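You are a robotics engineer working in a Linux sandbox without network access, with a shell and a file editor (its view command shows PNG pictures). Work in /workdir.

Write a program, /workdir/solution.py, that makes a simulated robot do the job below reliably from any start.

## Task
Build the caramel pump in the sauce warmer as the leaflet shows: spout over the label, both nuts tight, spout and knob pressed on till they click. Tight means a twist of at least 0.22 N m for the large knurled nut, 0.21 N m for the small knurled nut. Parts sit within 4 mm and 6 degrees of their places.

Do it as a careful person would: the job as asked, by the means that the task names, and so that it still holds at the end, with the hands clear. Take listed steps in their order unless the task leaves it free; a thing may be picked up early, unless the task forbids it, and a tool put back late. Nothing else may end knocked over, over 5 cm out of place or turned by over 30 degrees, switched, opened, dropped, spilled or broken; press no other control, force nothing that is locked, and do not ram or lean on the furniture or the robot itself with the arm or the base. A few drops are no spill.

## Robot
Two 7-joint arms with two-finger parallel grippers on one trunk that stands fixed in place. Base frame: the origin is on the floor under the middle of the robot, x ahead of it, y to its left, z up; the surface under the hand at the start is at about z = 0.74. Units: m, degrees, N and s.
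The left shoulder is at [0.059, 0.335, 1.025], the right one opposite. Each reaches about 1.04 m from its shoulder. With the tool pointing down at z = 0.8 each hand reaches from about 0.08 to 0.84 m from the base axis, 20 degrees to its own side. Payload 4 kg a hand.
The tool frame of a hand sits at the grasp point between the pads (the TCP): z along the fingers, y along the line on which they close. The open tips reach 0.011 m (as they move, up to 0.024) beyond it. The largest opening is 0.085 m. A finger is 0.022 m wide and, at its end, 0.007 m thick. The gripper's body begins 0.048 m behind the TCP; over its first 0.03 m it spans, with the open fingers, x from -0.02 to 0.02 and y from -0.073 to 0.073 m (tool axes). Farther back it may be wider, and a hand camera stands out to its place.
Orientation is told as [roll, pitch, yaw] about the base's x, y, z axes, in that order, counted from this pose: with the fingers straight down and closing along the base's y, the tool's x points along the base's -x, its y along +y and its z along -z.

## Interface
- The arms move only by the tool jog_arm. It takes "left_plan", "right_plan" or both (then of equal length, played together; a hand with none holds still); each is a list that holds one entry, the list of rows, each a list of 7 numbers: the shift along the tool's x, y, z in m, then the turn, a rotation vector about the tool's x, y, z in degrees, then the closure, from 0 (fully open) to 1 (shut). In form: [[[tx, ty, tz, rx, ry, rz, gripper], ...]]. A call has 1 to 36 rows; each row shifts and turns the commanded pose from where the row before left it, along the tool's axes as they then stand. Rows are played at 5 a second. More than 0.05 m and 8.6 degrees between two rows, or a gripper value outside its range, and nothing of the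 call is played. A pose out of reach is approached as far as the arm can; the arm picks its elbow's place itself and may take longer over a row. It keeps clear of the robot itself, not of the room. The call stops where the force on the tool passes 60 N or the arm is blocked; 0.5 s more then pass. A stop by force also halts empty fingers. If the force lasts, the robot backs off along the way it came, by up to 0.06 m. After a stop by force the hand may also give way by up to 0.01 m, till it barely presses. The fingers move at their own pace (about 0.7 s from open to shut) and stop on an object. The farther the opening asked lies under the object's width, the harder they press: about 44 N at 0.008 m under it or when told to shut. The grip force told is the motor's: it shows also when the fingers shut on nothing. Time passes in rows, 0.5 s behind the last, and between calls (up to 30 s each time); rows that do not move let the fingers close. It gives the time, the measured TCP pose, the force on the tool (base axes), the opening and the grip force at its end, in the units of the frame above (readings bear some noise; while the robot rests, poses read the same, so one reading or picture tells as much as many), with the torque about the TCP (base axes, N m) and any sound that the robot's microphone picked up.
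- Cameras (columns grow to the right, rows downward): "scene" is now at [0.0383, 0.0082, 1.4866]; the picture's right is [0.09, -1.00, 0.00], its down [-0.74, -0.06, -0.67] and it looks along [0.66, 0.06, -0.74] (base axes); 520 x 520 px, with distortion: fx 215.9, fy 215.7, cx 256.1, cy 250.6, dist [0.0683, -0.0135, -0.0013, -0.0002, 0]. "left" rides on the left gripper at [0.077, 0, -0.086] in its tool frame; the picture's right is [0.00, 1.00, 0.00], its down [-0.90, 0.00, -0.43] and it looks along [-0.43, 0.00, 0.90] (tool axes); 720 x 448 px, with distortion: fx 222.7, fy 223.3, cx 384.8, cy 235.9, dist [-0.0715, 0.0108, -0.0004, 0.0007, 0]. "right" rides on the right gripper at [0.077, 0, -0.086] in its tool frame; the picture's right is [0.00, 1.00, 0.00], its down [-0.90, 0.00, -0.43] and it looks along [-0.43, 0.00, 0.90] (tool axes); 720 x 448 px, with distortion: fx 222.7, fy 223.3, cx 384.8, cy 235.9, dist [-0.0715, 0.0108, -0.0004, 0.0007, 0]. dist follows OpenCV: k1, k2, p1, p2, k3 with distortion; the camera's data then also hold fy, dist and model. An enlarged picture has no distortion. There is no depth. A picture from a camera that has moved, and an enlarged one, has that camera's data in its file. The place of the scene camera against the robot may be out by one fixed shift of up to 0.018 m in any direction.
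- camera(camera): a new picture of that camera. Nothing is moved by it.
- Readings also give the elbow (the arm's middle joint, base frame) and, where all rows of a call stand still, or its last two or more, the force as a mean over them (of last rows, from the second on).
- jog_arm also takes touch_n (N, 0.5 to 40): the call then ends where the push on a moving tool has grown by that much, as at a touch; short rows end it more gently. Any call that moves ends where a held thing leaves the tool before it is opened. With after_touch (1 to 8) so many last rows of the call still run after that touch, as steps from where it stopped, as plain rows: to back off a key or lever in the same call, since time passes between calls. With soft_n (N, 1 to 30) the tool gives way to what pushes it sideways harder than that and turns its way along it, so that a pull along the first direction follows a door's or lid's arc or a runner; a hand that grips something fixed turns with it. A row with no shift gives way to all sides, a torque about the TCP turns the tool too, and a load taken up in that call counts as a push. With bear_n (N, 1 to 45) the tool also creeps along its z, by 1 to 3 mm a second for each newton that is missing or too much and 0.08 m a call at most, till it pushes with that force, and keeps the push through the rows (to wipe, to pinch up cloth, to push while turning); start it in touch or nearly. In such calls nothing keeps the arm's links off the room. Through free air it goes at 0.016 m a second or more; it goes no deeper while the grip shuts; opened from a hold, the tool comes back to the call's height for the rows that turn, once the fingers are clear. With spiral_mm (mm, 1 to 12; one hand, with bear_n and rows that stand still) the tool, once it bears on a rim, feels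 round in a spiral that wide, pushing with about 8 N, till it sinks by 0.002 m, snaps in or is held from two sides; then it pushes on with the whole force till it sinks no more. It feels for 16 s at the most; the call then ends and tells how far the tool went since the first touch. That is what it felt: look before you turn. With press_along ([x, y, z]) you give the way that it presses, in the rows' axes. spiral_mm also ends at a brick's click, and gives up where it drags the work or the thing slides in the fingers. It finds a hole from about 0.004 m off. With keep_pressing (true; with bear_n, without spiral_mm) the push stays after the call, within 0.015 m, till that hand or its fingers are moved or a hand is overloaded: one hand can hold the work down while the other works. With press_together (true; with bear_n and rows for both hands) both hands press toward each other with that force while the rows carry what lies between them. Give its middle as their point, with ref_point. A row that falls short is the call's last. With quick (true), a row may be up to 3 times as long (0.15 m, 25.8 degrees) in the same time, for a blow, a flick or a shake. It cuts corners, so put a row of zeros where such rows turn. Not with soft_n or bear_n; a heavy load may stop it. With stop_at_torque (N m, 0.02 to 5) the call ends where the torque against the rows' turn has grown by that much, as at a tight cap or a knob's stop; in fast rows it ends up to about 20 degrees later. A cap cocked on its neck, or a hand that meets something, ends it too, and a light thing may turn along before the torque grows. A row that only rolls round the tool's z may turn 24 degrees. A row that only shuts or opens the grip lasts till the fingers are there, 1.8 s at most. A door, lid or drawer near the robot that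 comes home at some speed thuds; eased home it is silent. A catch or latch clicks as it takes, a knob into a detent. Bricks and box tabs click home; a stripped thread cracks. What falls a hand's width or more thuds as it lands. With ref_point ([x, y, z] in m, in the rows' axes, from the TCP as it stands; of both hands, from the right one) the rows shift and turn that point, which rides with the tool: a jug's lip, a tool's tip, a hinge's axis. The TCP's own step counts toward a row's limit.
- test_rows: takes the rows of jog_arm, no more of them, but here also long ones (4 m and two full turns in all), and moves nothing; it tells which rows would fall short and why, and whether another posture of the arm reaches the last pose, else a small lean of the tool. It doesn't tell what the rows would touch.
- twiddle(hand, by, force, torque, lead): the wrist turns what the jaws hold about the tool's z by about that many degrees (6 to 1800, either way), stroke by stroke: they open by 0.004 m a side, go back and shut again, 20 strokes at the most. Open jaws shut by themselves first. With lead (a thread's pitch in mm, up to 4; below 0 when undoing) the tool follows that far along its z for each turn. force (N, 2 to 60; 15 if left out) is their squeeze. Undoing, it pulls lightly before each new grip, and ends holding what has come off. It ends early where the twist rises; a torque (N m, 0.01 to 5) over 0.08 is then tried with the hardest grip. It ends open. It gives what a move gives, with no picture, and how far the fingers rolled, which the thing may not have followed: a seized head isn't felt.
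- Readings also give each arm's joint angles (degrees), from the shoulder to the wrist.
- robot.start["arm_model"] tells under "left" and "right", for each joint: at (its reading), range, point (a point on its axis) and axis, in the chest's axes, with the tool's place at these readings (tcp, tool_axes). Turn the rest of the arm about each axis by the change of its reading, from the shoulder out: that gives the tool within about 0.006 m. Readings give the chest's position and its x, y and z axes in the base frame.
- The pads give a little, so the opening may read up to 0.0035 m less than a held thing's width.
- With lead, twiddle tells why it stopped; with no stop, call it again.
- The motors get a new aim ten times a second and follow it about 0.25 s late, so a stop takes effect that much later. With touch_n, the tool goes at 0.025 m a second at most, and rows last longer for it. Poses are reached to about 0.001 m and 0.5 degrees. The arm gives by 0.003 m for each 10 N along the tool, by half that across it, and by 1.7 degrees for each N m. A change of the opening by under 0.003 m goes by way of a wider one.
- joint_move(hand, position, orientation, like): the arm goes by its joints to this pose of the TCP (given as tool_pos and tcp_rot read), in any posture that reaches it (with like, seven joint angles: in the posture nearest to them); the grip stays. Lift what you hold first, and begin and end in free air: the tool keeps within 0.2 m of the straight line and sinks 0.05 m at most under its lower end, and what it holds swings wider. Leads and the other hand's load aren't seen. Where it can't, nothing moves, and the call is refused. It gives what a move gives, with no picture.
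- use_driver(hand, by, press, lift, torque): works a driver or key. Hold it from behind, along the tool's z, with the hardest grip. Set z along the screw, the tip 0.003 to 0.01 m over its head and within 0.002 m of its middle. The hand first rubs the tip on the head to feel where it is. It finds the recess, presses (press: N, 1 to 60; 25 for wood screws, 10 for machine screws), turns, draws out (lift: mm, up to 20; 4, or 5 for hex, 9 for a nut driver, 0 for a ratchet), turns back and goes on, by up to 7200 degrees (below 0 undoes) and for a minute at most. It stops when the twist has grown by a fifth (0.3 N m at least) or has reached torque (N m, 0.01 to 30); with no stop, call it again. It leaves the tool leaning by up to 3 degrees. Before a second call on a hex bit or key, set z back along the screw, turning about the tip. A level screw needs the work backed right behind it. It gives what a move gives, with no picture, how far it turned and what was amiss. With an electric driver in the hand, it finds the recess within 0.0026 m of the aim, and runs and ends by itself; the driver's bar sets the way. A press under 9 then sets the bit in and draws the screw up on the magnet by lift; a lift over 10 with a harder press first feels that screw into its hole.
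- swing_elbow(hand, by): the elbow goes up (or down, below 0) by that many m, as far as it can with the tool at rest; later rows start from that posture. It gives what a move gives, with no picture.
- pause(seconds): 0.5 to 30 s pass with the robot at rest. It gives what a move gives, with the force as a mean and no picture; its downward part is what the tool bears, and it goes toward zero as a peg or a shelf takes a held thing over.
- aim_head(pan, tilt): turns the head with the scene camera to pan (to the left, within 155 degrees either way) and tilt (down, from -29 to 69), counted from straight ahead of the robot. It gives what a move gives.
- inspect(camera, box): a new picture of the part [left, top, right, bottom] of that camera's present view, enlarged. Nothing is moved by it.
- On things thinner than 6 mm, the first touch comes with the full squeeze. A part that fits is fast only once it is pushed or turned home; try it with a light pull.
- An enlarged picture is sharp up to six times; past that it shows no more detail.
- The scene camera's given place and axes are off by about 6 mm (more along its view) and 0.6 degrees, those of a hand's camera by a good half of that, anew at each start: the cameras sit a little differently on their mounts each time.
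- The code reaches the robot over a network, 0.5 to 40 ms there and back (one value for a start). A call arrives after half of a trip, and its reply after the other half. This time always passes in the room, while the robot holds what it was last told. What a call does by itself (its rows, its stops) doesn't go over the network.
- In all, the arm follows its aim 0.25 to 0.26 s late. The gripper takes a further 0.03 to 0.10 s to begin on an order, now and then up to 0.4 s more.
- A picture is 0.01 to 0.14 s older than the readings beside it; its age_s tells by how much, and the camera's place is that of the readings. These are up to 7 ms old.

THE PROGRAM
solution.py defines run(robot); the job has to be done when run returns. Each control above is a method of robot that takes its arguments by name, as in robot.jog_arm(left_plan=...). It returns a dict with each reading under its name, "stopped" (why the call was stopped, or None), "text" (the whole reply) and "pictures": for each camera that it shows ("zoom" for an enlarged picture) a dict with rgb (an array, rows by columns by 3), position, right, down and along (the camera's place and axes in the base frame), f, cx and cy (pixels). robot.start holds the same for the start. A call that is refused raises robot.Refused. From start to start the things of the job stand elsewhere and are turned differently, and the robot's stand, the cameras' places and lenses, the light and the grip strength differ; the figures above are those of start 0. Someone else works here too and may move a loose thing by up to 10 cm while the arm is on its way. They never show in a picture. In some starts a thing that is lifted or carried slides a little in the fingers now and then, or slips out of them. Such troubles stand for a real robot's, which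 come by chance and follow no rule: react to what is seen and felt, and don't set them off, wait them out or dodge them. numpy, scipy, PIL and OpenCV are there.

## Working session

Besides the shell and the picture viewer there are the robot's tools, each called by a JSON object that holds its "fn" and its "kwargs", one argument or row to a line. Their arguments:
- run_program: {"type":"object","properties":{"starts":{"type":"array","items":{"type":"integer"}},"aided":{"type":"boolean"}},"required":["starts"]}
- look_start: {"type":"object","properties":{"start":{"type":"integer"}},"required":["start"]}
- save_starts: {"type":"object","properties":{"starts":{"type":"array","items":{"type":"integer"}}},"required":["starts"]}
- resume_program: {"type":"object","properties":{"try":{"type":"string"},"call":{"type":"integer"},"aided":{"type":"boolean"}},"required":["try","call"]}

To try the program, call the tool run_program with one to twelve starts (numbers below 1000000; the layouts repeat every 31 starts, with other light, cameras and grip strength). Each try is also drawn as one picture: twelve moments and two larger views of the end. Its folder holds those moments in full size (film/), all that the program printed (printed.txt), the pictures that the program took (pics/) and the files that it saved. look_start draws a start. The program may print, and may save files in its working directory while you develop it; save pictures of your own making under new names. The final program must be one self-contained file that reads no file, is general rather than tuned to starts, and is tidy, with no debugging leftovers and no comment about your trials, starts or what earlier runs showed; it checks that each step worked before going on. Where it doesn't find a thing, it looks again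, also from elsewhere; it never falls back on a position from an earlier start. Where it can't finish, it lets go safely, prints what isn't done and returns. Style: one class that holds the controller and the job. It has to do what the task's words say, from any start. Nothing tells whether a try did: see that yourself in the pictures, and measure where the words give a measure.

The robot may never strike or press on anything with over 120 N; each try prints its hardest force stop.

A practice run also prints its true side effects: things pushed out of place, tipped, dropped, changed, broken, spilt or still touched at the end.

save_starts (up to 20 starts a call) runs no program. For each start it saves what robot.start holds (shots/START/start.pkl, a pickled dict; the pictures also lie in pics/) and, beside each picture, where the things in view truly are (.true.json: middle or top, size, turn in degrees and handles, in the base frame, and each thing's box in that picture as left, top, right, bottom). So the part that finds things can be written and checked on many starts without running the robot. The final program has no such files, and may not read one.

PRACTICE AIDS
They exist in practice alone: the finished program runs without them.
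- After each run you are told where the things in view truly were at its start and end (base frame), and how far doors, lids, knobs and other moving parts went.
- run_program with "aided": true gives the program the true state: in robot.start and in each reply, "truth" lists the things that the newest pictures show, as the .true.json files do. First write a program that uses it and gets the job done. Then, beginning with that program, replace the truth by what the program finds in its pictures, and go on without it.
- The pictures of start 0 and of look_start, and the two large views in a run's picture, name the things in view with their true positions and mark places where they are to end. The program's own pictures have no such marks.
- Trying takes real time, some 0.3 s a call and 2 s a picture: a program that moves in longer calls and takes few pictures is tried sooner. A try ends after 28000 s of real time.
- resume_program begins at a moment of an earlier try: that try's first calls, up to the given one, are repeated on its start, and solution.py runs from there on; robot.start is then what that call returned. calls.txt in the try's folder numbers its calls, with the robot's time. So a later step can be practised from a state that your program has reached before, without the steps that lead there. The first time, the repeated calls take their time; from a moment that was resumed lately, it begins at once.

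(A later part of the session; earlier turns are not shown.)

```bash
cd /workdir; ls; wc -l src/*.py
```

```text
dev
pics
runs
shots
solution.py
src
start0
tab.py
tab2.py
v
   239 src/00_head.py
   325 src/10_models.py
   229 src/20_motion.py
   408 src/30_seeing.py
   272 src/40_finding.py
   203 src/50_planning.py
   185 src/60_handling.py
   171 src/70_job.py
  2032 total
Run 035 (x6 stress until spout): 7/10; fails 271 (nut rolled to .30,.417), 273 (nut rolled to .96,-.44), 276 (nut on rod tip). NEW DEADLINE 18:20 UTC
```

```bash
cd /workdir; cat src/40_finding.py
```

```text
    # ----------------------------------------------------------------------------- finding

    def look(self, hand, points, distance=0.2, slope=0, bearing=0, margin=0.04):
        """A view of these points from that far, that much off the vertical and from that side,
        or from as near to this as the arm can; None if it gets to no such place."""
        target = (points.min(0) + points.max(0)) / 2
        outward = target - SHOULDER * [1, SIDE[hand], 1]
        leans, sides, backs = grid((0, 10, -10, 20, -20, 30), (0, 20, -20, 45, -45),
                                   (0, 0.04, 0.08, 0.14)).T
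        heading = np.degrees(np.arctan2(outward[1], outward[0])) - SIDE[hand] * bearing + sides
        axes = (turn(heading[:, None] * Z) @ turn(-(slope + 12 + leans)[:, None] * Y)
                @ turn(180 * Z) @ FINGERS_DOWN)
        eyes = target - (distance + backs)[:, None] * (axes @ turn(-12 * Y) @ Z)
        poses = frame(eyes - axes @ CAMERA_MOUNT[:3, 3], axes)
        outer = np.vstack([self.hand_points, self.finger_points(self.gap(hand))])
        costs = (np.abs(leans) / 10 + np.abs(sides) / 40 + backs / 0.03
                 + self.strain(hand, shifted(poses, 0.02 * Z)))
        costs[self.clearance(self.height_map(0.02), place(poses, outer)) < 0.02] = np.inf
        for pose in poses[np.argsort(costs)[:min(4, np.isfinite(costs).sum())]]:
            if self.travel(hand, pose):
                return self.snap(hand, points, margin)
        return None

    def look_either(self, points, *where, **how):
        """The same with the hand in use if the points are near enough, else with the nearer."""
        def far(hand):
            shoulder = SHOULDER * [1, SIDE[hand], 1]
            return norm(points.mean(0) - shoulder) - 0.1 * (hand == self.active)

        for hand in sorted(HANDS, key=far):
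            view = self.look(hand, points, *where, **how)
            if view:
                return [view]
        return []

    def overview(self, shift=0.0):
        """Views of the whole work area from well above the tallest thing."""
        views = []
        for hand, lanes in (('left', (0.42, 0.12)), ('right', (-0.5, -0.2))):
            for y, rows in zip(lanes, ((0.40, 0.62, 0.84), (0.84, 0.62, 0.40))):
                for x in rows:
                    axes = turn((-12 if x < 0.7 else -18) * Y) @ turn(180 * Z) @ FINGERS_DOWN
                    eye = np.array([min(x, 0.8) - abs(shift) / 2, y + shift, 1.17])
                    if self.travel(hand, frame(eye - axes @ CAMERA_MOUNT[:3, 3], axes)):
                        tile = [x, y, TABLE] + grid((-0.16, 0.16), (-0.24, 0.24), [0])
                        views.append(self.snap(hand, tile, 0))
        return views

    def take_stock(self, names, views):
        """Search the views for each of these things in turn; True if all of them are plain."""
        ratings = []
        for name in names:
            self.things[name].pose = None
        for thing in (self.things[name] for name in names):
            for rests in (thing.rests if thing.may_lie else thing.rests[:1], thing.rests):
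                thing.leads = self.search(thing, views, rests)
                thing.rating = thing.leads[0].rating if thing.leads else 0
                if thing.rating > SURE or len(rests) == len(thing.rests):
                    break
            thing.pose = thing.leads[0].pose if thing.leads else None
            ratings.append(thing.rating)
        return min(ratings) > LIKELY

    def calibrate(self, views):
        """Learn how each camera really sits on its hand, from the warmer seen from all round, and
        return these close views."""
        warmer, taken = self.things['warmer'], []
        for hand, play in (('right', (5, 5, 0.1, 0.05, 0.05, 2)),
                           ('left', (0.2, 0.2, 0.1, 0.05, 0.05, 0.1))):
            top = place(warmer.pose, warmer.edges[:, :3])
            close = [self.look(hand, top, *where, margin=0.012) for where in
                     ((0.2, 0, -75), (0.28, 0, 75), (0.17, 0, 0), (0.22, 38, 55))]
            close = [view for view in close if view]
            if len(close) < 3:
                raise RuntimeError('the warmer could not be seen from close by')
            own = close + [view for view in views if view.hand == hand]
            for reach in (8 * MM, 3 * MM, 1.5 * MM):
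                warmer.pose = self.fit(warmer, warmer.pose, own, play, reach, calibrate=True)
            if self.rate(warmer, warmer.pose[None], close)[0] < 0.25:
                raise RuntimeError('the warmer was not recognised')
            taken += close
        return taken

    def find_label(self, views):
        """Turn the warmer's frame so that its label is at the low end of x."""
        warmer, shares = self.things['warmer'], []
        label = grid([-101], range(-40, 41, 8), range(25, 56, 6)) * MM
        ends = [warmer.pose, warmer.pose @ frame(rotation=turn(180 * Z))]
        for pose in ends:
            points, brown = place(pose, label), []
            for view in views:
                if dot(self.camera(view)[:3, 3] - points[0], pose[:3, 0]) < -0.05:
                    shown = points[self.unhidden(warmer, view, points)]
                    columns, rows = self.project(view, shown)[0].astype(int).T
                    brown += list(self.maps(view)[CHANNELS.index('brown'), rows, columns] / 200)
            shares.append(np.mean(brown) if brown else 0.15)
        warmer.pose = ends[np.argmax(shares)]

    def survey(self):
        """Find the table, the furniture on it and all parts."""
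        for hand in HANDS:
            self.park(hand, afresh=True)
        for shift in (0.0, 0.07, -0.07):
            views = self.overview(shift)
            if {view.hand for view in views} != {*HANDS}:
                continue
            for hand in HANDS:
                self.balance(hand, [view for view in views if view.hand == hand])
            self.find_table(views)
            if self.take_stock(('leaflet', 'warmer'), views):
                break
        else:
            raise RuntimeError('the warmer and its leaflet were not found')
        self.take_stock(('well', 'body'), views)
        close = self.calibrate(views)
        self.find_label(views + close)
        for view in views:
            view.maps, view.explained = None, set()
        self.take_stock([name for name in self.things if name != 'warmer'], views)
        for thing in self.things.values():
            if thing.sites and (thing.rating < SURE or thing.name in BALLS):
                self.locate(thing)
        self.compare_balls()

    def compare_balls(self):
        """Let the two balls change names if their close views fit better that way."""
        balls, leads = [self.things[name] for name in BALLS], []
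        sightings = [(ball.pose, ball.views) for ball in balls]
        for ball in balls:
            ball.pose = None
        for ball, (pose, views) in product(balls, sightings):
            self.explain(views[0], ball)
            starts = shifted(pose, grid((-2, 0, 2), (-2, 0, 2), [0]) * MM)
            fits = [self.fit(ball, start, views, self.resting_play(pose)) for start in starts]
            leads.append(max((self.lead(ball, fit, views) for fit in fits),
                             key=lambda lead: lead.rating))
        pairs = (leads[0], leads[3]), (leads[1], leads[2])
        for ball, lead in zip(balls, max(pairs, key=lambda pair: pair[0].rating * pair[1].rating)):
            ball.pose = lead.pose

    def study(self, thing, pose):
        """Look closely at a place where a thing seems to be; the lead that this gives, if any."""
        for _ in range(2):
            thing.pose, points = pose, place(pose, thing.points)
            views = self.look_either(points, 0.17 + 0.4 * thing.size)
            if not views:
                return None
            self.explain(views[0], thing)
            fitted = self.fit(thing, pose, views, self.resting_play(pose), 3 * MM)
            best = self.lead(thing, fitted, views)
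            if best.rating < SURE or thing.dropped:
                best.worth *= 1.5 if thing.laid and not thing.dropped else 1
                best = max([best, *self.search(thing, views, near=pose[:3, 3])],
                           key=lambda lead: lead.worth)
            pose = best.pose
            off_centre = norm(place(pose, thing.points).mean(0) - points.mean(0))
            if best.rating < FAINT or off_centre < 0.015:
                break
        if best.rating < FAINT:
            return None
        thing.pose = best.pose = pose = self.way_up(thing, pose, views[0])
        points = place(pose, thing.points)
        if thing.name not in BALLS and (self.propped(thing) or best.rating < LIKELY):
            views += self.look_either(points, 0.17 + 0.4 * thing.size, 30, 60)
            self.explain(views[-1], thing)
            best = self.lead(thing, self.fit(thing, pose, views, self.resting_play(pose)), views)
            tilted = self.leaning(thing, pose, views)
            if tilted.rating > 1.12 * best.rating and self.leans(thing, tilted.pose):
                best = tilted
        best.views = views
        return best

    def way_up(self, thing, pose, view):
        """A standing thing's pose with its hollow end up or down, as a view from above shows it:
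        the hollow is darker than its rim."""
        if not thing.mouth or abs(pose[2, 2]) < 0.9:
            return pose
        mouth_down, mouth_up = sorted((pose, pose @ frame(2 * thing.centre, turn(180 * Y))),
                                      key=lambda pose: place(pose, thing.mouth[0])[0, 0, 2])
        rim, hollow = (np.median(self.brightness(view, place(mouth_up, points)))
                       for points in thing.mouth)
        return mouth_up if hollow < 0.78 * rim else mouth_down

    def propped(self, thing):
        """Whether a thing is on or against another one."""
        points = place(thing.pose, thing.points)
        heights = self.height_map(0.1 * thing.size, [thing.name])
        around = -self.clearance(heights, points * [1, 1, 0])
        return max(around, points[:, 2].min()) > TABLE + 0.004

    @staticmethod
    def leans(thing, pose):
        """Whether a pose is none of those in which a thing rests by itself."""
        return min(between(pose[2, :3], rest[2, :3]) for rest in thing.rests) > 3

    def pump_views(self, points, distance, margin, sides=(55,)):
        """Views of a place on the pump from above and from these sides; a part need not have the
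        table around it there."""
        angles_of_view = [(0, 0)] + [(40, bearing) for bearing in sides]
        views = sum((self.look_either(points, distance, *angle, margin=margin)
                     for angle in angles_of_view), [])
        if not views:
            raise RuntimeError('no hand gets a view of the pump')
        for view in views:
            view.of_pump = True
        return views

    def find_lodged(self, thing, guess):
        """Look for a part that is caught on the pump, from afar and then from close by.  The pump's
        own edges hide some of its outline, so a likely sighting counts as a sure one there."""
        top = place(self.things['warmer'].pose, grid((-1, 1), (-1, 1), (1, 1.6)) * WARMER_TOP)
        views = self.pump_views(top, 0.3, 0.5 * thing.size, (55, -40))
        poses = self.strewn(thing, views)
        if guess is not None:
            poses = np.vstack([poses, self.shaken(thing, np.array([guess] * 8000), 1.3, 13)])
        leads = self.askew(thing, poses, views)
        if leads[0].rating < 2 * FAINT:
            return None
        thing.pose = leads[0].pose
        points = place(thing.pose, thing.points)
        views = self.pump_views(points, 0.17 + 0.5 * thing.size, 0.04, (55, -40))
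        best = self.askew(thing, np.array([lead.pose for lead in leads]), views)[0]
        if best.rating < LIKELY:
            return None
        best.views, best.rating = views, best.rating * SURE / LIKELY
        return best

    def sightings(self, thing):
        """Close looks for a thing: where it was, near there, on the pump if it fell there, and
        then anywhere."""
        tried, guess = [], thing.pose

        def studies(leads):
            for pose in (lead.pose for lead in leads if lead.rating > FAINT):
                if all(norm(centre_of(thing, pose) - earlier) > 0.008 for earlier in tried):
                    tried.append(centre_of(thing, pose))
                    yield self.study(thing, pose)

        if guess is not None:
            thing.last_seen = centre_of(thing, guess)
            if not thing.lodged:
                tried.append(thing.last_seen)
                yield self.study(thing, guess)
        if thing.last_seen is not None:
            area = thing.last_seen * [1, 1, 0] + grid((-0.13, 0.13), (-0.13, 0.13), [TABLE])
            yield from studies(self.search(thing, self.look_either(area, 0.4))[:2])
        if (thing.dropped or thing.lodged) and thing.name not in BALLS:
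            if norm((thing.last_seen - self.things['warmer'].pose[:3, 3])[:2]) < 0.18:
                yield self.find_lodged(thing, guess)
        yield from studies(thing.leads[:4])
        for shift in (0.07, -0.07):
            fixed = 'warmer', 'leaflet', *self.built
            loose = [name for name in self.things if name not in fixed]
            self.take_stock(loose, self.overview(shift))
            yield from studies(thing.leads[:6])

    def locate(self, thing):
        """Make sure of where a loose thing lies. A doubtful sighting counts only when no better
        one turns up."""
        best, enough = None, thing.enough if thing.dropped else min(thing.enough, 0.8 * thing.usual)
        for lead in self.sightings(thing):
            thing.pose = None
            if lead and (best is None or lead.rating > best.rating):
                best = lead
            if best and best.rating > enough:
                break
        if best is None:
            thing.pose = None
            raise RuntimeError(f'the {thing.name} was not found')
        thing.pose, thing.views, thing.usual, thing.leads = best.pose, best.views, best.rating, []
        thing.dropped, thing.lodged = False, best.views[0].of_pump
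```

```bash
cd /workdir; cat src/00_head.py src/60_handling.py
```

```text
"""Builds the caramel pump in the sauce warmer, in the order of the leaflet.

Every thing has a small model made of boxes and cylinders.  The hand cameras find a thing by
matching its model's edges and colours; a planner then picks a hand and a grasp that suit both
the place where it lies and its seat, by way of the table where it has to be stood up or passed
to the other hand.  Lengths are in metres (the model tables in millimetres), angles in degrees,
and poses are 4 x 4 matrices in the base frame.
"""
from contextlib import suppress
from itertools import product
from types import SimpleNamespace

import cv2
import numpy as np
from scipy.ndimage import distance_transform_edt, gaussian_filter1d
from scipy.spatial import ConvexHull
from scipy.spatial.transform import Rotation

MM = 0.001
X, Y, Z = np.eye(3)

# The robot.
HANDS = ('left', 'right')
SIDE = {'left': 1, 'right': -1}
SHOULDER = np.array([0.06, 0.33, 1.025])
UPPER_ARM, FOREARM, WRIST_TO_TCP = 0.4208, 0.3143, 0.3095
JOINT_LIMITS = np.array([[-100, -30, -1, 9, -130, 15, -150], [75, 115, 1, 135, 130, 112, 150]])
FULL_OPENING = 0.085
FINGERS_DOWN = np.diag([-1.0, 1.0, -1.0])

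# The table: its height, its millimetre map and the part of it that is searched.
TABLE = 0.74
MAP_CORNER, MAP_CELLS = np.array([0.1, -0.9]), (1100, 1700)
WORK_AREA = np.array([[0.27, -0.76], [1.03, 0.62]])

# Things that others may lie on, parts that are hard to see, and those that are stood up first.
SUPPORTS = ('warmer', 'drying board', 'cover', 'well', 'first collar', 'second collar')
BALLS = ('large ball', 'small ball')
SLENDER = ('spout', 'plunger', 'spring')
STOOD_FIRST = ('well', 'body', 'small nut', 'large nut', 'knob')

# The scale of the search and the pixels across a thing at its coarsest, the grades of a sighting,
# the play (mm and degrees) of a thing that lies askew, and what the planner charges for each move.
PIXELS_PER_METRE, COARSE_PIXELS = 1500, 55
PLAIN, SURE, LIKELY, FAINT = 0.67, 0.55, 0.38, 0.15
ANY_PLAY = 2, 2, 1.5, 3, 3, 3
RELAY_COST = 5


# ---------------------------------------------------------------------------------- geometry

def turn(vector):
    """Rotation matrix (or matrices) of a rotation vector in degrees."""
    return Rotation.from_rotvec(np.radians(vector)).as_matrix()


def angles(matrix):
    """Rotation vector in degrees of a rotation matrix."""
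    return np.degrees(Rotation.from_matrix(matrix).as_rotvec())


def frame(origin=(0, 0, 0), rotation=np.eye(3)):
    """Pose (or poses) from an origin and a rotation matrix."""
    origin, rotation = np.asarray(origin, float), np.asarray(rotation)
    pose = np.zeros(np.broadcast_shapes(origin.shape[:-1], rotation.shape[:-2]) + (4, 4))
    pose[..., :3, :3], pose[..., :3, 3], pose[..., 3, 3] = rotation, origin, 1
    return pose


def spun(rows):
    """Level poses from rows of x, y, z and a turn about the vertical."""
    return frame(rows[:, :3], turn(rows[:, 3:] * Z))


def place(pose, points):
    """Points given in the pose's frame, in the frame around it."""
    return points @ np.swapaxes(pose[..., :3, :3], -1, -2) + pose[..., None, :3, 3]


def shifted(pose, shift):
    return frame(pose[..., :3, 3] + shift, pose[..., :3, :3])


def backed(pose, distance):
    """A tool pose drawn back along its fingers."""
    return shifted(pose, -np.asarray(distance)[..., None] * pose[..., :3, 2])


def norm(vectors):
    return np.sqrt(dot(vectors, vectors))


def unit(vectors):
    return vectors / np.maximum(norm(vectors), 1e-12)[..., None]


def dot(a, b):
    return np.einsum('...i,...i', a, b)


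def between(a, b):
    """The angle between two directions."""
    return np.degrees(np.arccos(np.clip(dot(unit(a), unit(b)), -1, 1)))


def swing(a, b):
    """Rotation vector of the shortest turn from direction a to direction b."""
    return unit(np.cross(a, b)) * between(a, b)[..., None]


def wrap(degrees):
    return (degrees + 180) % 360 - 180


def grid(*axes):
    """All combinations of the values along these axes, one in each row."""
    return np.stack(np.meshgrid(*axes, indexing='ij'), -1).reshape(-1, len(axes))


def spread(low, high, step):
    """Evenly spaced values, both ends included, at most a step apart."""
    return np.linspace(low, high, int(np.ceil(abs(high - low) / step - 1e-6)) + 1)


# ------------------------------------------------------------------------------------- solids

def box(x, y, z, colour=None):
    """A solid box from its three ranges in mm."""
    limits = np.sort([x, y, z]) * MM
    return SimpleNamespace(shape='box', pose=frame(limits.mean(1)), colour=colour,
                           half=np.diff(limits)[:, 0] / 2)


def rod(start, end, radius, colour=None):
    """A solid cylinder between two points in mm."""
    start, end = np.array(start) * MM, np.array(end) * MM
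    return SimpleNamespace(shape='rod', pose=frame((start + end) / 2, turn(swing(Z, end - start))),
                           half=np.array([radius * MM, radius * MM, norm(end - start) / 2]),
                           colour=colour)


def post(radius, low, high, colour=None, x=0):
    """An upright cylinder; one without a colour marks a hole or a spot of no telling colour."""
    return rod((x, 0, low), (x, 0, high), radius, colour)


def sphere(radius, colour):
    return SimpleNamespace(shape='ball', pose=frame(radius * MM * Z), colour=colour,
                           half=np.full(3, radius * MM))


def tub(outer, inner, floor, height, colour):
    """The four walls and the floor of an open box, from its half sizes in mm."""
    (a, b), (c, d) = outer, inner
    return ([box((-c, c), (-d, d), (0, floor), colour)]
            + [box((s * c, s * a), (-b, b), (0, height), colour) for s in (-1, 1)]
            + [box((-a, a), (s * d, s * b), (0, height), colour) for s in (-1, 1)])


def moved(solids, pose):
    return [SimpleNamespace(**{**vars(solid), 'pose': pose @ solid.pose}) for solid in solids]


def surface(solid, step):
    """Points on a solid's surface, about a step apart."""
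    a, b, c = solid.half
    if solid.shape == 'box':
        points = grid(spread(-a, a, step), spread(-b, b, step), spread(-c, c, step))
        points = points[(np.abs(points) > solid.half - 1e-9).any(1)]
    else:
        rings = [(a, z) for z in spread(-c, c, step)]
        rings += [(r, z) for r in spread(0, a, step)[:-1] for z in (-c, c)]
        if solid.shape == 'ball':
            rings = [(a * np.sin(t), a * np.cos(t)) for t in spread(0, np.pi, 0.8)]
        points = np.array([(r * np.cos(t), r * np.sin(t), z) for r, z in rings
                           for t in spread(0, 2 * np.pi, min(0.53, step / max(r, 1e-6)))[1:]])
    return place(solid.pose, points)


def distance_to(solids, points):
    """How far each point is from the nearest solid; zero inside."""
    nearest = np.full(points.shape[:-1], np.inf)
    for solid in solids:
        local = np.abs((points - solid.pose[:3, 3]) @ solid.pose[:3, :3])
        if solid.shape == 'box':
            apart = norm(np.maximum(local - solid.half, 0))
        elif solid.shape == 'rod':
            apart = np.hypot(np.maximum(norm(local[..., :2]) - solid.half[0], 0),
                             np.maximum(local[..., 2] - solid.half[2], 0))
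        else:
            apart = np.maximum(norm(local) - solid.half[0], 0)
        nearest = np.minimum(nearest, apart)
    return nearest


def first_hit(solids, eyes, points, shrink=0.0):
    """Which solid each ray from an eye through a point meets first (-1 for none), and where:
    0 at the eye, 1 at the point."""
    which, where = np.full(points.shape[:-1], -1), np.full(points.shape[:-1], np.inf)
    for index, solid in enumerate(solids):
        half = solid.half - shrink
        if half.min() <= 0:
            continue
        start = (eyes - solid.pose[:3, 3]) @ solid.pose[:3, :3] / half
        ray = (points - eyes) @ solid.pose[:3, :3] / half + 1e-12
        curved = {'box': 0, 'rod': 2, 'ball': 3}[solid.shape]
        enter, leave = 0.0, np.inf
        for axis in range(curved, 3):
            middle, reach = -start[..., axis] / ray[..., axis], np.abs(1 / ray[..., axis])
            enter, leave = np.maximum(enter, middle - reach), np.minimum(leave, middle + reach)
        if curved:
            start, ray = start[..., :curved], ray[..., :curved]
            middle = -dot(start, ray) / dot(ray, ray)
            reach = np.sqrt(np.maximum(middle ** 2 - (dot(start, start) - 1) / dot(ray, ray), 0))
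            enter, leave = np.maximum(enter, middle - reach), np.minimum(leave, middle + reach)
        hit = (enter < leave) & (enter < where)
        which, where = np.where(hit, index, which), np.where(hit, enter, where)
    return which, where


def fingertip(opening):
    """How far the fingertips reach beyond the TCP at this opening."""
    return -0.0325 + np.sqrt(0.0571 ** 2 - (opening / 2 - 0.0055) ** 2)


def finger_solids(opening):
    """The two fingers at this opening, in the tool's frame."""
    half, tip = opening / 2 / MM, fingertip(opening) / MM
    return [box((-x, x), (s * (half + inner), s * (half + outer)), (tip - back, tip - front))
            for s in (-1, 1) for x, inner, outer, front, back in FINGER]


# A finger as boxes, in mm: half width, inner and outer side from the pad, both ends from the tip.
FINGER = ((11, 0, 7.5, 0, 38), (8, 7, 14, 8, 38), (14, 0, 22, 37, 46), (14, 0, 32, 44, 56),
          (18, 0, 40, 56, 70))
HAND_SOLIDS = [box((-20, 20), (-66, 66), (-95, -50)), post(44, -150, -70), post(47, -350, -150),
               box((40, 97), (-18, 18), (-125, -78)), box((20, 80), (-46, 46), (-185, -130)),
               box((-55, -30), (-22, 22), (-120, -80))]
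CAMERA_MOUNT = frame((0.077, 0, -0.086), turn(-25.5 * Y) @ turn(90 * Z))

    # ---------------------------------------------------------------------------- handling

    def pick(self, thing, move):
        """Take a thing as planned, after a last look, and lift it."""
        hand, grasp, spot = move.hand, move.grasp, move.grasp.site
        self.opening[hand] = spot.opening
        thing.misses += 1
        if not self.travel(hand, backed(thing.pose @ move.take, grasp.approach)):
            self.failed_grasps.append((hand, thing.pose @ move.take))
            return False
        view = self.snap(hand, place(thing.pose, thing.points))
        self.explain(view, thing)
        pose = self.fit(thing, thing.pose, [view] + thing.views, self.resting_play(thing.pose))
        found_again = thing.lodged or norm(thing.pose[:3, 3] - thing.missed_at) < 0.005
        if (not found_again and self.share_seen(thing, pose, view) > 0.5
                and self.rate(thing, pose[None], [view])[0] < FAINT):
            print(f'The {thing.name} is no longer seen where it was.')
            thing.missed_at = thing.pose[:3, 3]
            self.follow(hand, [backed(self.aim[hand], 0.02)])
            return False
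        thing.pose, tool = pose, pose @ move.take
        reached = (self.settle(hand, backed(tool, grasp.approach), 1.2 * MM)
                   and self.follow(hand, [backed(tool, 3 * MM)], step=0.005, touch_n=6)
                   and self.settle(hand, tool))
        asked = spot.width - 3.5 * MM if spot.hold == 'pinch' else 0
        thing.least_gap = max(spot.width - 4 * MM, asked + 0.5 * MM)
        thing.grip_opening = spot.opening
        if reached:
            self.set_fingers(hand, asked)
        if not reached or not thing.least_gap < self.gap(hand) < spot.width + 3 * MM:
            if not (reached and self.tell_balls_apart(thing, self.gap(hand))):
                print(f'The fingers did not close on the {thing.name}.')
                self.failed_grasps.append((hand, tool))
            self.set_fingers(hand, spot.opening)
            self.follow(hand, [backed(tool, grasp.approach)], step=0.01)
            return False
        move.origin = tool @ np.linalg.inv(move.leave)
        missed = (np.linalg.inv(self.pose(hand)) @ tool)[:3, 3] * [1, 0, 1]
        thing.grip = frame(missed) @ np.linalg.inv(move.leave)
        thing.pose, thing.lodged, self.held = None, False, thing
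        if not self.follow(hand, [shifted(tool, 0.02 * Z)], step=0.005, touch_n=20):
            return False
        thing.misses = 0
        return True

    def tell_balls_apart(self, thing, width):
        """Let the balls change names if the one between the fingers has the other's width."""
        for other in (self.things[name] for name in BALLS if thing.name in BALLS):
            loose = other is not thing and other.name not in self.built
            if loose and abs(width - other.size) < 2 * MM:
                thing.pose, other.pose = other.pose, thing.pose
                return True
        return False

    def share_seen(self, thing, pose, view):
        """How much of a thing's outline in this pose a view can show."""
        points, shown = outline(thing, place(np.linalg.inv(pose), self.camera(view)[None, :3, 3]))
        return self.unhidden(thing, view, place(pose, points[shown])).mean()

    def tool_for(self, pose, height):
        """The tool's pose that holds the held thing in this pose, but with its origin that high."""
        return shifted(pose, (height - pose[2, 3]) * Z) @ np.linalg.inv(self.held.grip)

    def held_height(self, hand):
        return (self.pose(hand) @ self.held.grip)[2, 3]

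    def sink(self, hand, pose, height, step, touch):
        """Lower the held thing in this pose to that height; False if it touches on the way."""
        return self.follow(hand, [self.tool_for(pose, height)], step=step, touch_n=touch)

    def let_go(self, move):
        """Open the fingers and draw them back from the thing that they held."""
        hand, thing, self.held = move.hand, self.held, None
        thing.pose, self.aim[hand] = self.pose(hand) @ thing.grip, self.pose(hand)
        self.set_fingers(hand, move.grasp.site.opening)
        self.follow(hand, [backed(self.aim[hand], move.grasp.approach)], step=0.01)

    def set_down(self, move, pose):
        """Stand the held thing in this pose, lowering it until it touches."""
        hand, thing, height = move.hand, self.held, pose[2, 3]
        if not self.travel(hand, self.tool_for(pose, height + 0.025)):
            return False
        if self.sink(hand, pose, height + 0.008, 0.005, 3):
            self.sink(hand, pose, height - 0.006, 0.002, 3)
        self.let_go(move)
        thing.pose, thing.laid = shifted(pose, (thing.pose - pose)[:3, 3] * [1, 1, 0]), True
        return True

    def bear(self, hand, force, rows, path=()):
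        """Let the hand creep straight down until it pushes with that force, and keep it so."""
        down = (-self.aim[hand][2, :3]).tolist()
        return self.follow(hand, path, 0.004, rows, bear_n=force, press_along=down)

    def drag(self, thing):
        """Draw a thing that no grasp gets at into the open, with a light push on its top."""
        print(f'The {thing.name} cannot be taken where it lies.')
        hand, opening, path = self.plan_drag(thing)
        self.opening[hand], thing.misses = opening, 0
        self.failed_grasps.append((hand, path[0]))
        if (self.travel(hand, shifted(path[0], 0.03 * Z))
                and self.settle(hand, shifted(path[0], 0.008 * Z))):
            self.follow(hand, [shifted(path[0], -0.008 * Z)], step=0.002, touch_n=2)
            path = shifted(path, (self.aim[hand] - path[0])[2, 3] * Z)
            self.bear(hand, 3, 0, [path[0], path[0], *path])
            self.follow(hand, [shifted(self.aim[hand], 0.04 * Z)], step=0.01)
            tips = backed(path, -fingertip(opening))[:, :3, 3]
            thing.pose = shifted(thing.pose, 0.8 * (tips[-1] - tips[0]))
            thing.dropped = thing.may_lie = True
        self.set_fingers(hand, FULL_OPENING)

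    def insert(self, move, step):
        """Bring the held thing over its seat and put it in; try again if it catches on the rim."""
        hand, thing, seat = move.hand, self.held, self.seat(step)
        top = self.threshold(step)
        if not self.travel(hand, self.tool_for(seat, top + 0.02)):
            return False
        nudges, thing.tries = np.roll(NUDGES, -thing.tries, 0), thing.tries + 1
        for nudge in nudges:
            if self.lower(hand, step, shifted(seat, nudge)):
                self.let_go(move)
                return True
            print(f'The {thing.name} did not go in.')
            lift = (top + 0.015 - self.held_height(hand)) * Z
            if not self.follow(hand, [shifted(self.pose(hand), lift)], step=0.008):
                return False
        return False

    def lower(self, hand, step, pose):
        """One try at putting the held thing in; True if it got to where it is to be let go."""
        if step.part in OVER_THE_ROD:
            tip, tube = self.rod_tip(), place(self.things['body'].pose, LARGE_TUBE * MM * X[None])
            threaded = shifted(pose, (tip - tube[0]) * [1, 1, 0])
            way = [self.tool_for(threaded, tip[2] - 0.022), self.tool_for(pose, step.entry + 0.012)]
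            if not (self.settle(hand, self.tool_for(threaded, tip[2] + 0.006))
                    and self.follow(hand, way, step=0.005, touch_n=5)):
                return False
        if not (self.sink(hand, pose, step.entry + 0.006, 0.005, 4)
                and self.settle(hand, self.tool_for(pose, step.entry + 0.003), 0.45 * MM)):
            return False
        if step.seat < step.release:
            self.sink(hand, pose, step.release + MM, 0.003, 3)
            return self.held_height(hand) < step.release + 0.005
        self.snapped = False
        for force in (5, 8, 14, 20) if step.pressed else (5, 7, 7):
            before = self.held_height(hand)
            self.bear(hand, force, int(np.clip((before - step.seat) / 0.0028 + 5, 8, 28)))
            height = self.held_height(hand)
            if self.snapped if step.pressed else abs(height - step.seat) < 0.0025:
                return True
            if height < step.seat - 0.005 or (height > step.entry - 0.003 and force > 5):
                return False
        return height < step.seat + 0.01 and not step.pressed

    def carry(self, thing, move, step):
        """Take a thing and leave it as planned; if that fails, put it back or at least down."""
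        hand = move.hand
        try:
            done = self.pick(thing, move) and (
                self.insert(move, step) if step and move.final else self.set_down(move, move.end))
            if self.held:
                self.failed_grasps += [(hand, end @ move.leave) for end in (move.origin, move.end)]
            return done
        finally:
            if self.held and not self.set_down(move, move.origin):
                self.sink(hand, self.pose(hand) @ thing.grip, TABLE, 0.005, 3)
                self.let_go(move)

    def bring(self, thing, step=None):
        """One move of a thing toward its seat, or out of the way; True once it is there."""
        self.locate(thing)
        goal, rise = None, 0
        if step:
            goal = shifted(self.seat(step), (step.release - step.seat) * Z)
            rise = self.threshold(step) + 0.025 - step.release
        move = self.plan(thing, goal, rise)
        if move is None or thing.misses > 3:
            self.drag(thing)
            return False
        try:
            return self.carry(thing, move, step) and move.final
        except InterruptedError as slip:
            print(slip)
            self.failed_grasps.append((move.hand, move.origin @ move.leave))
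            return False
```

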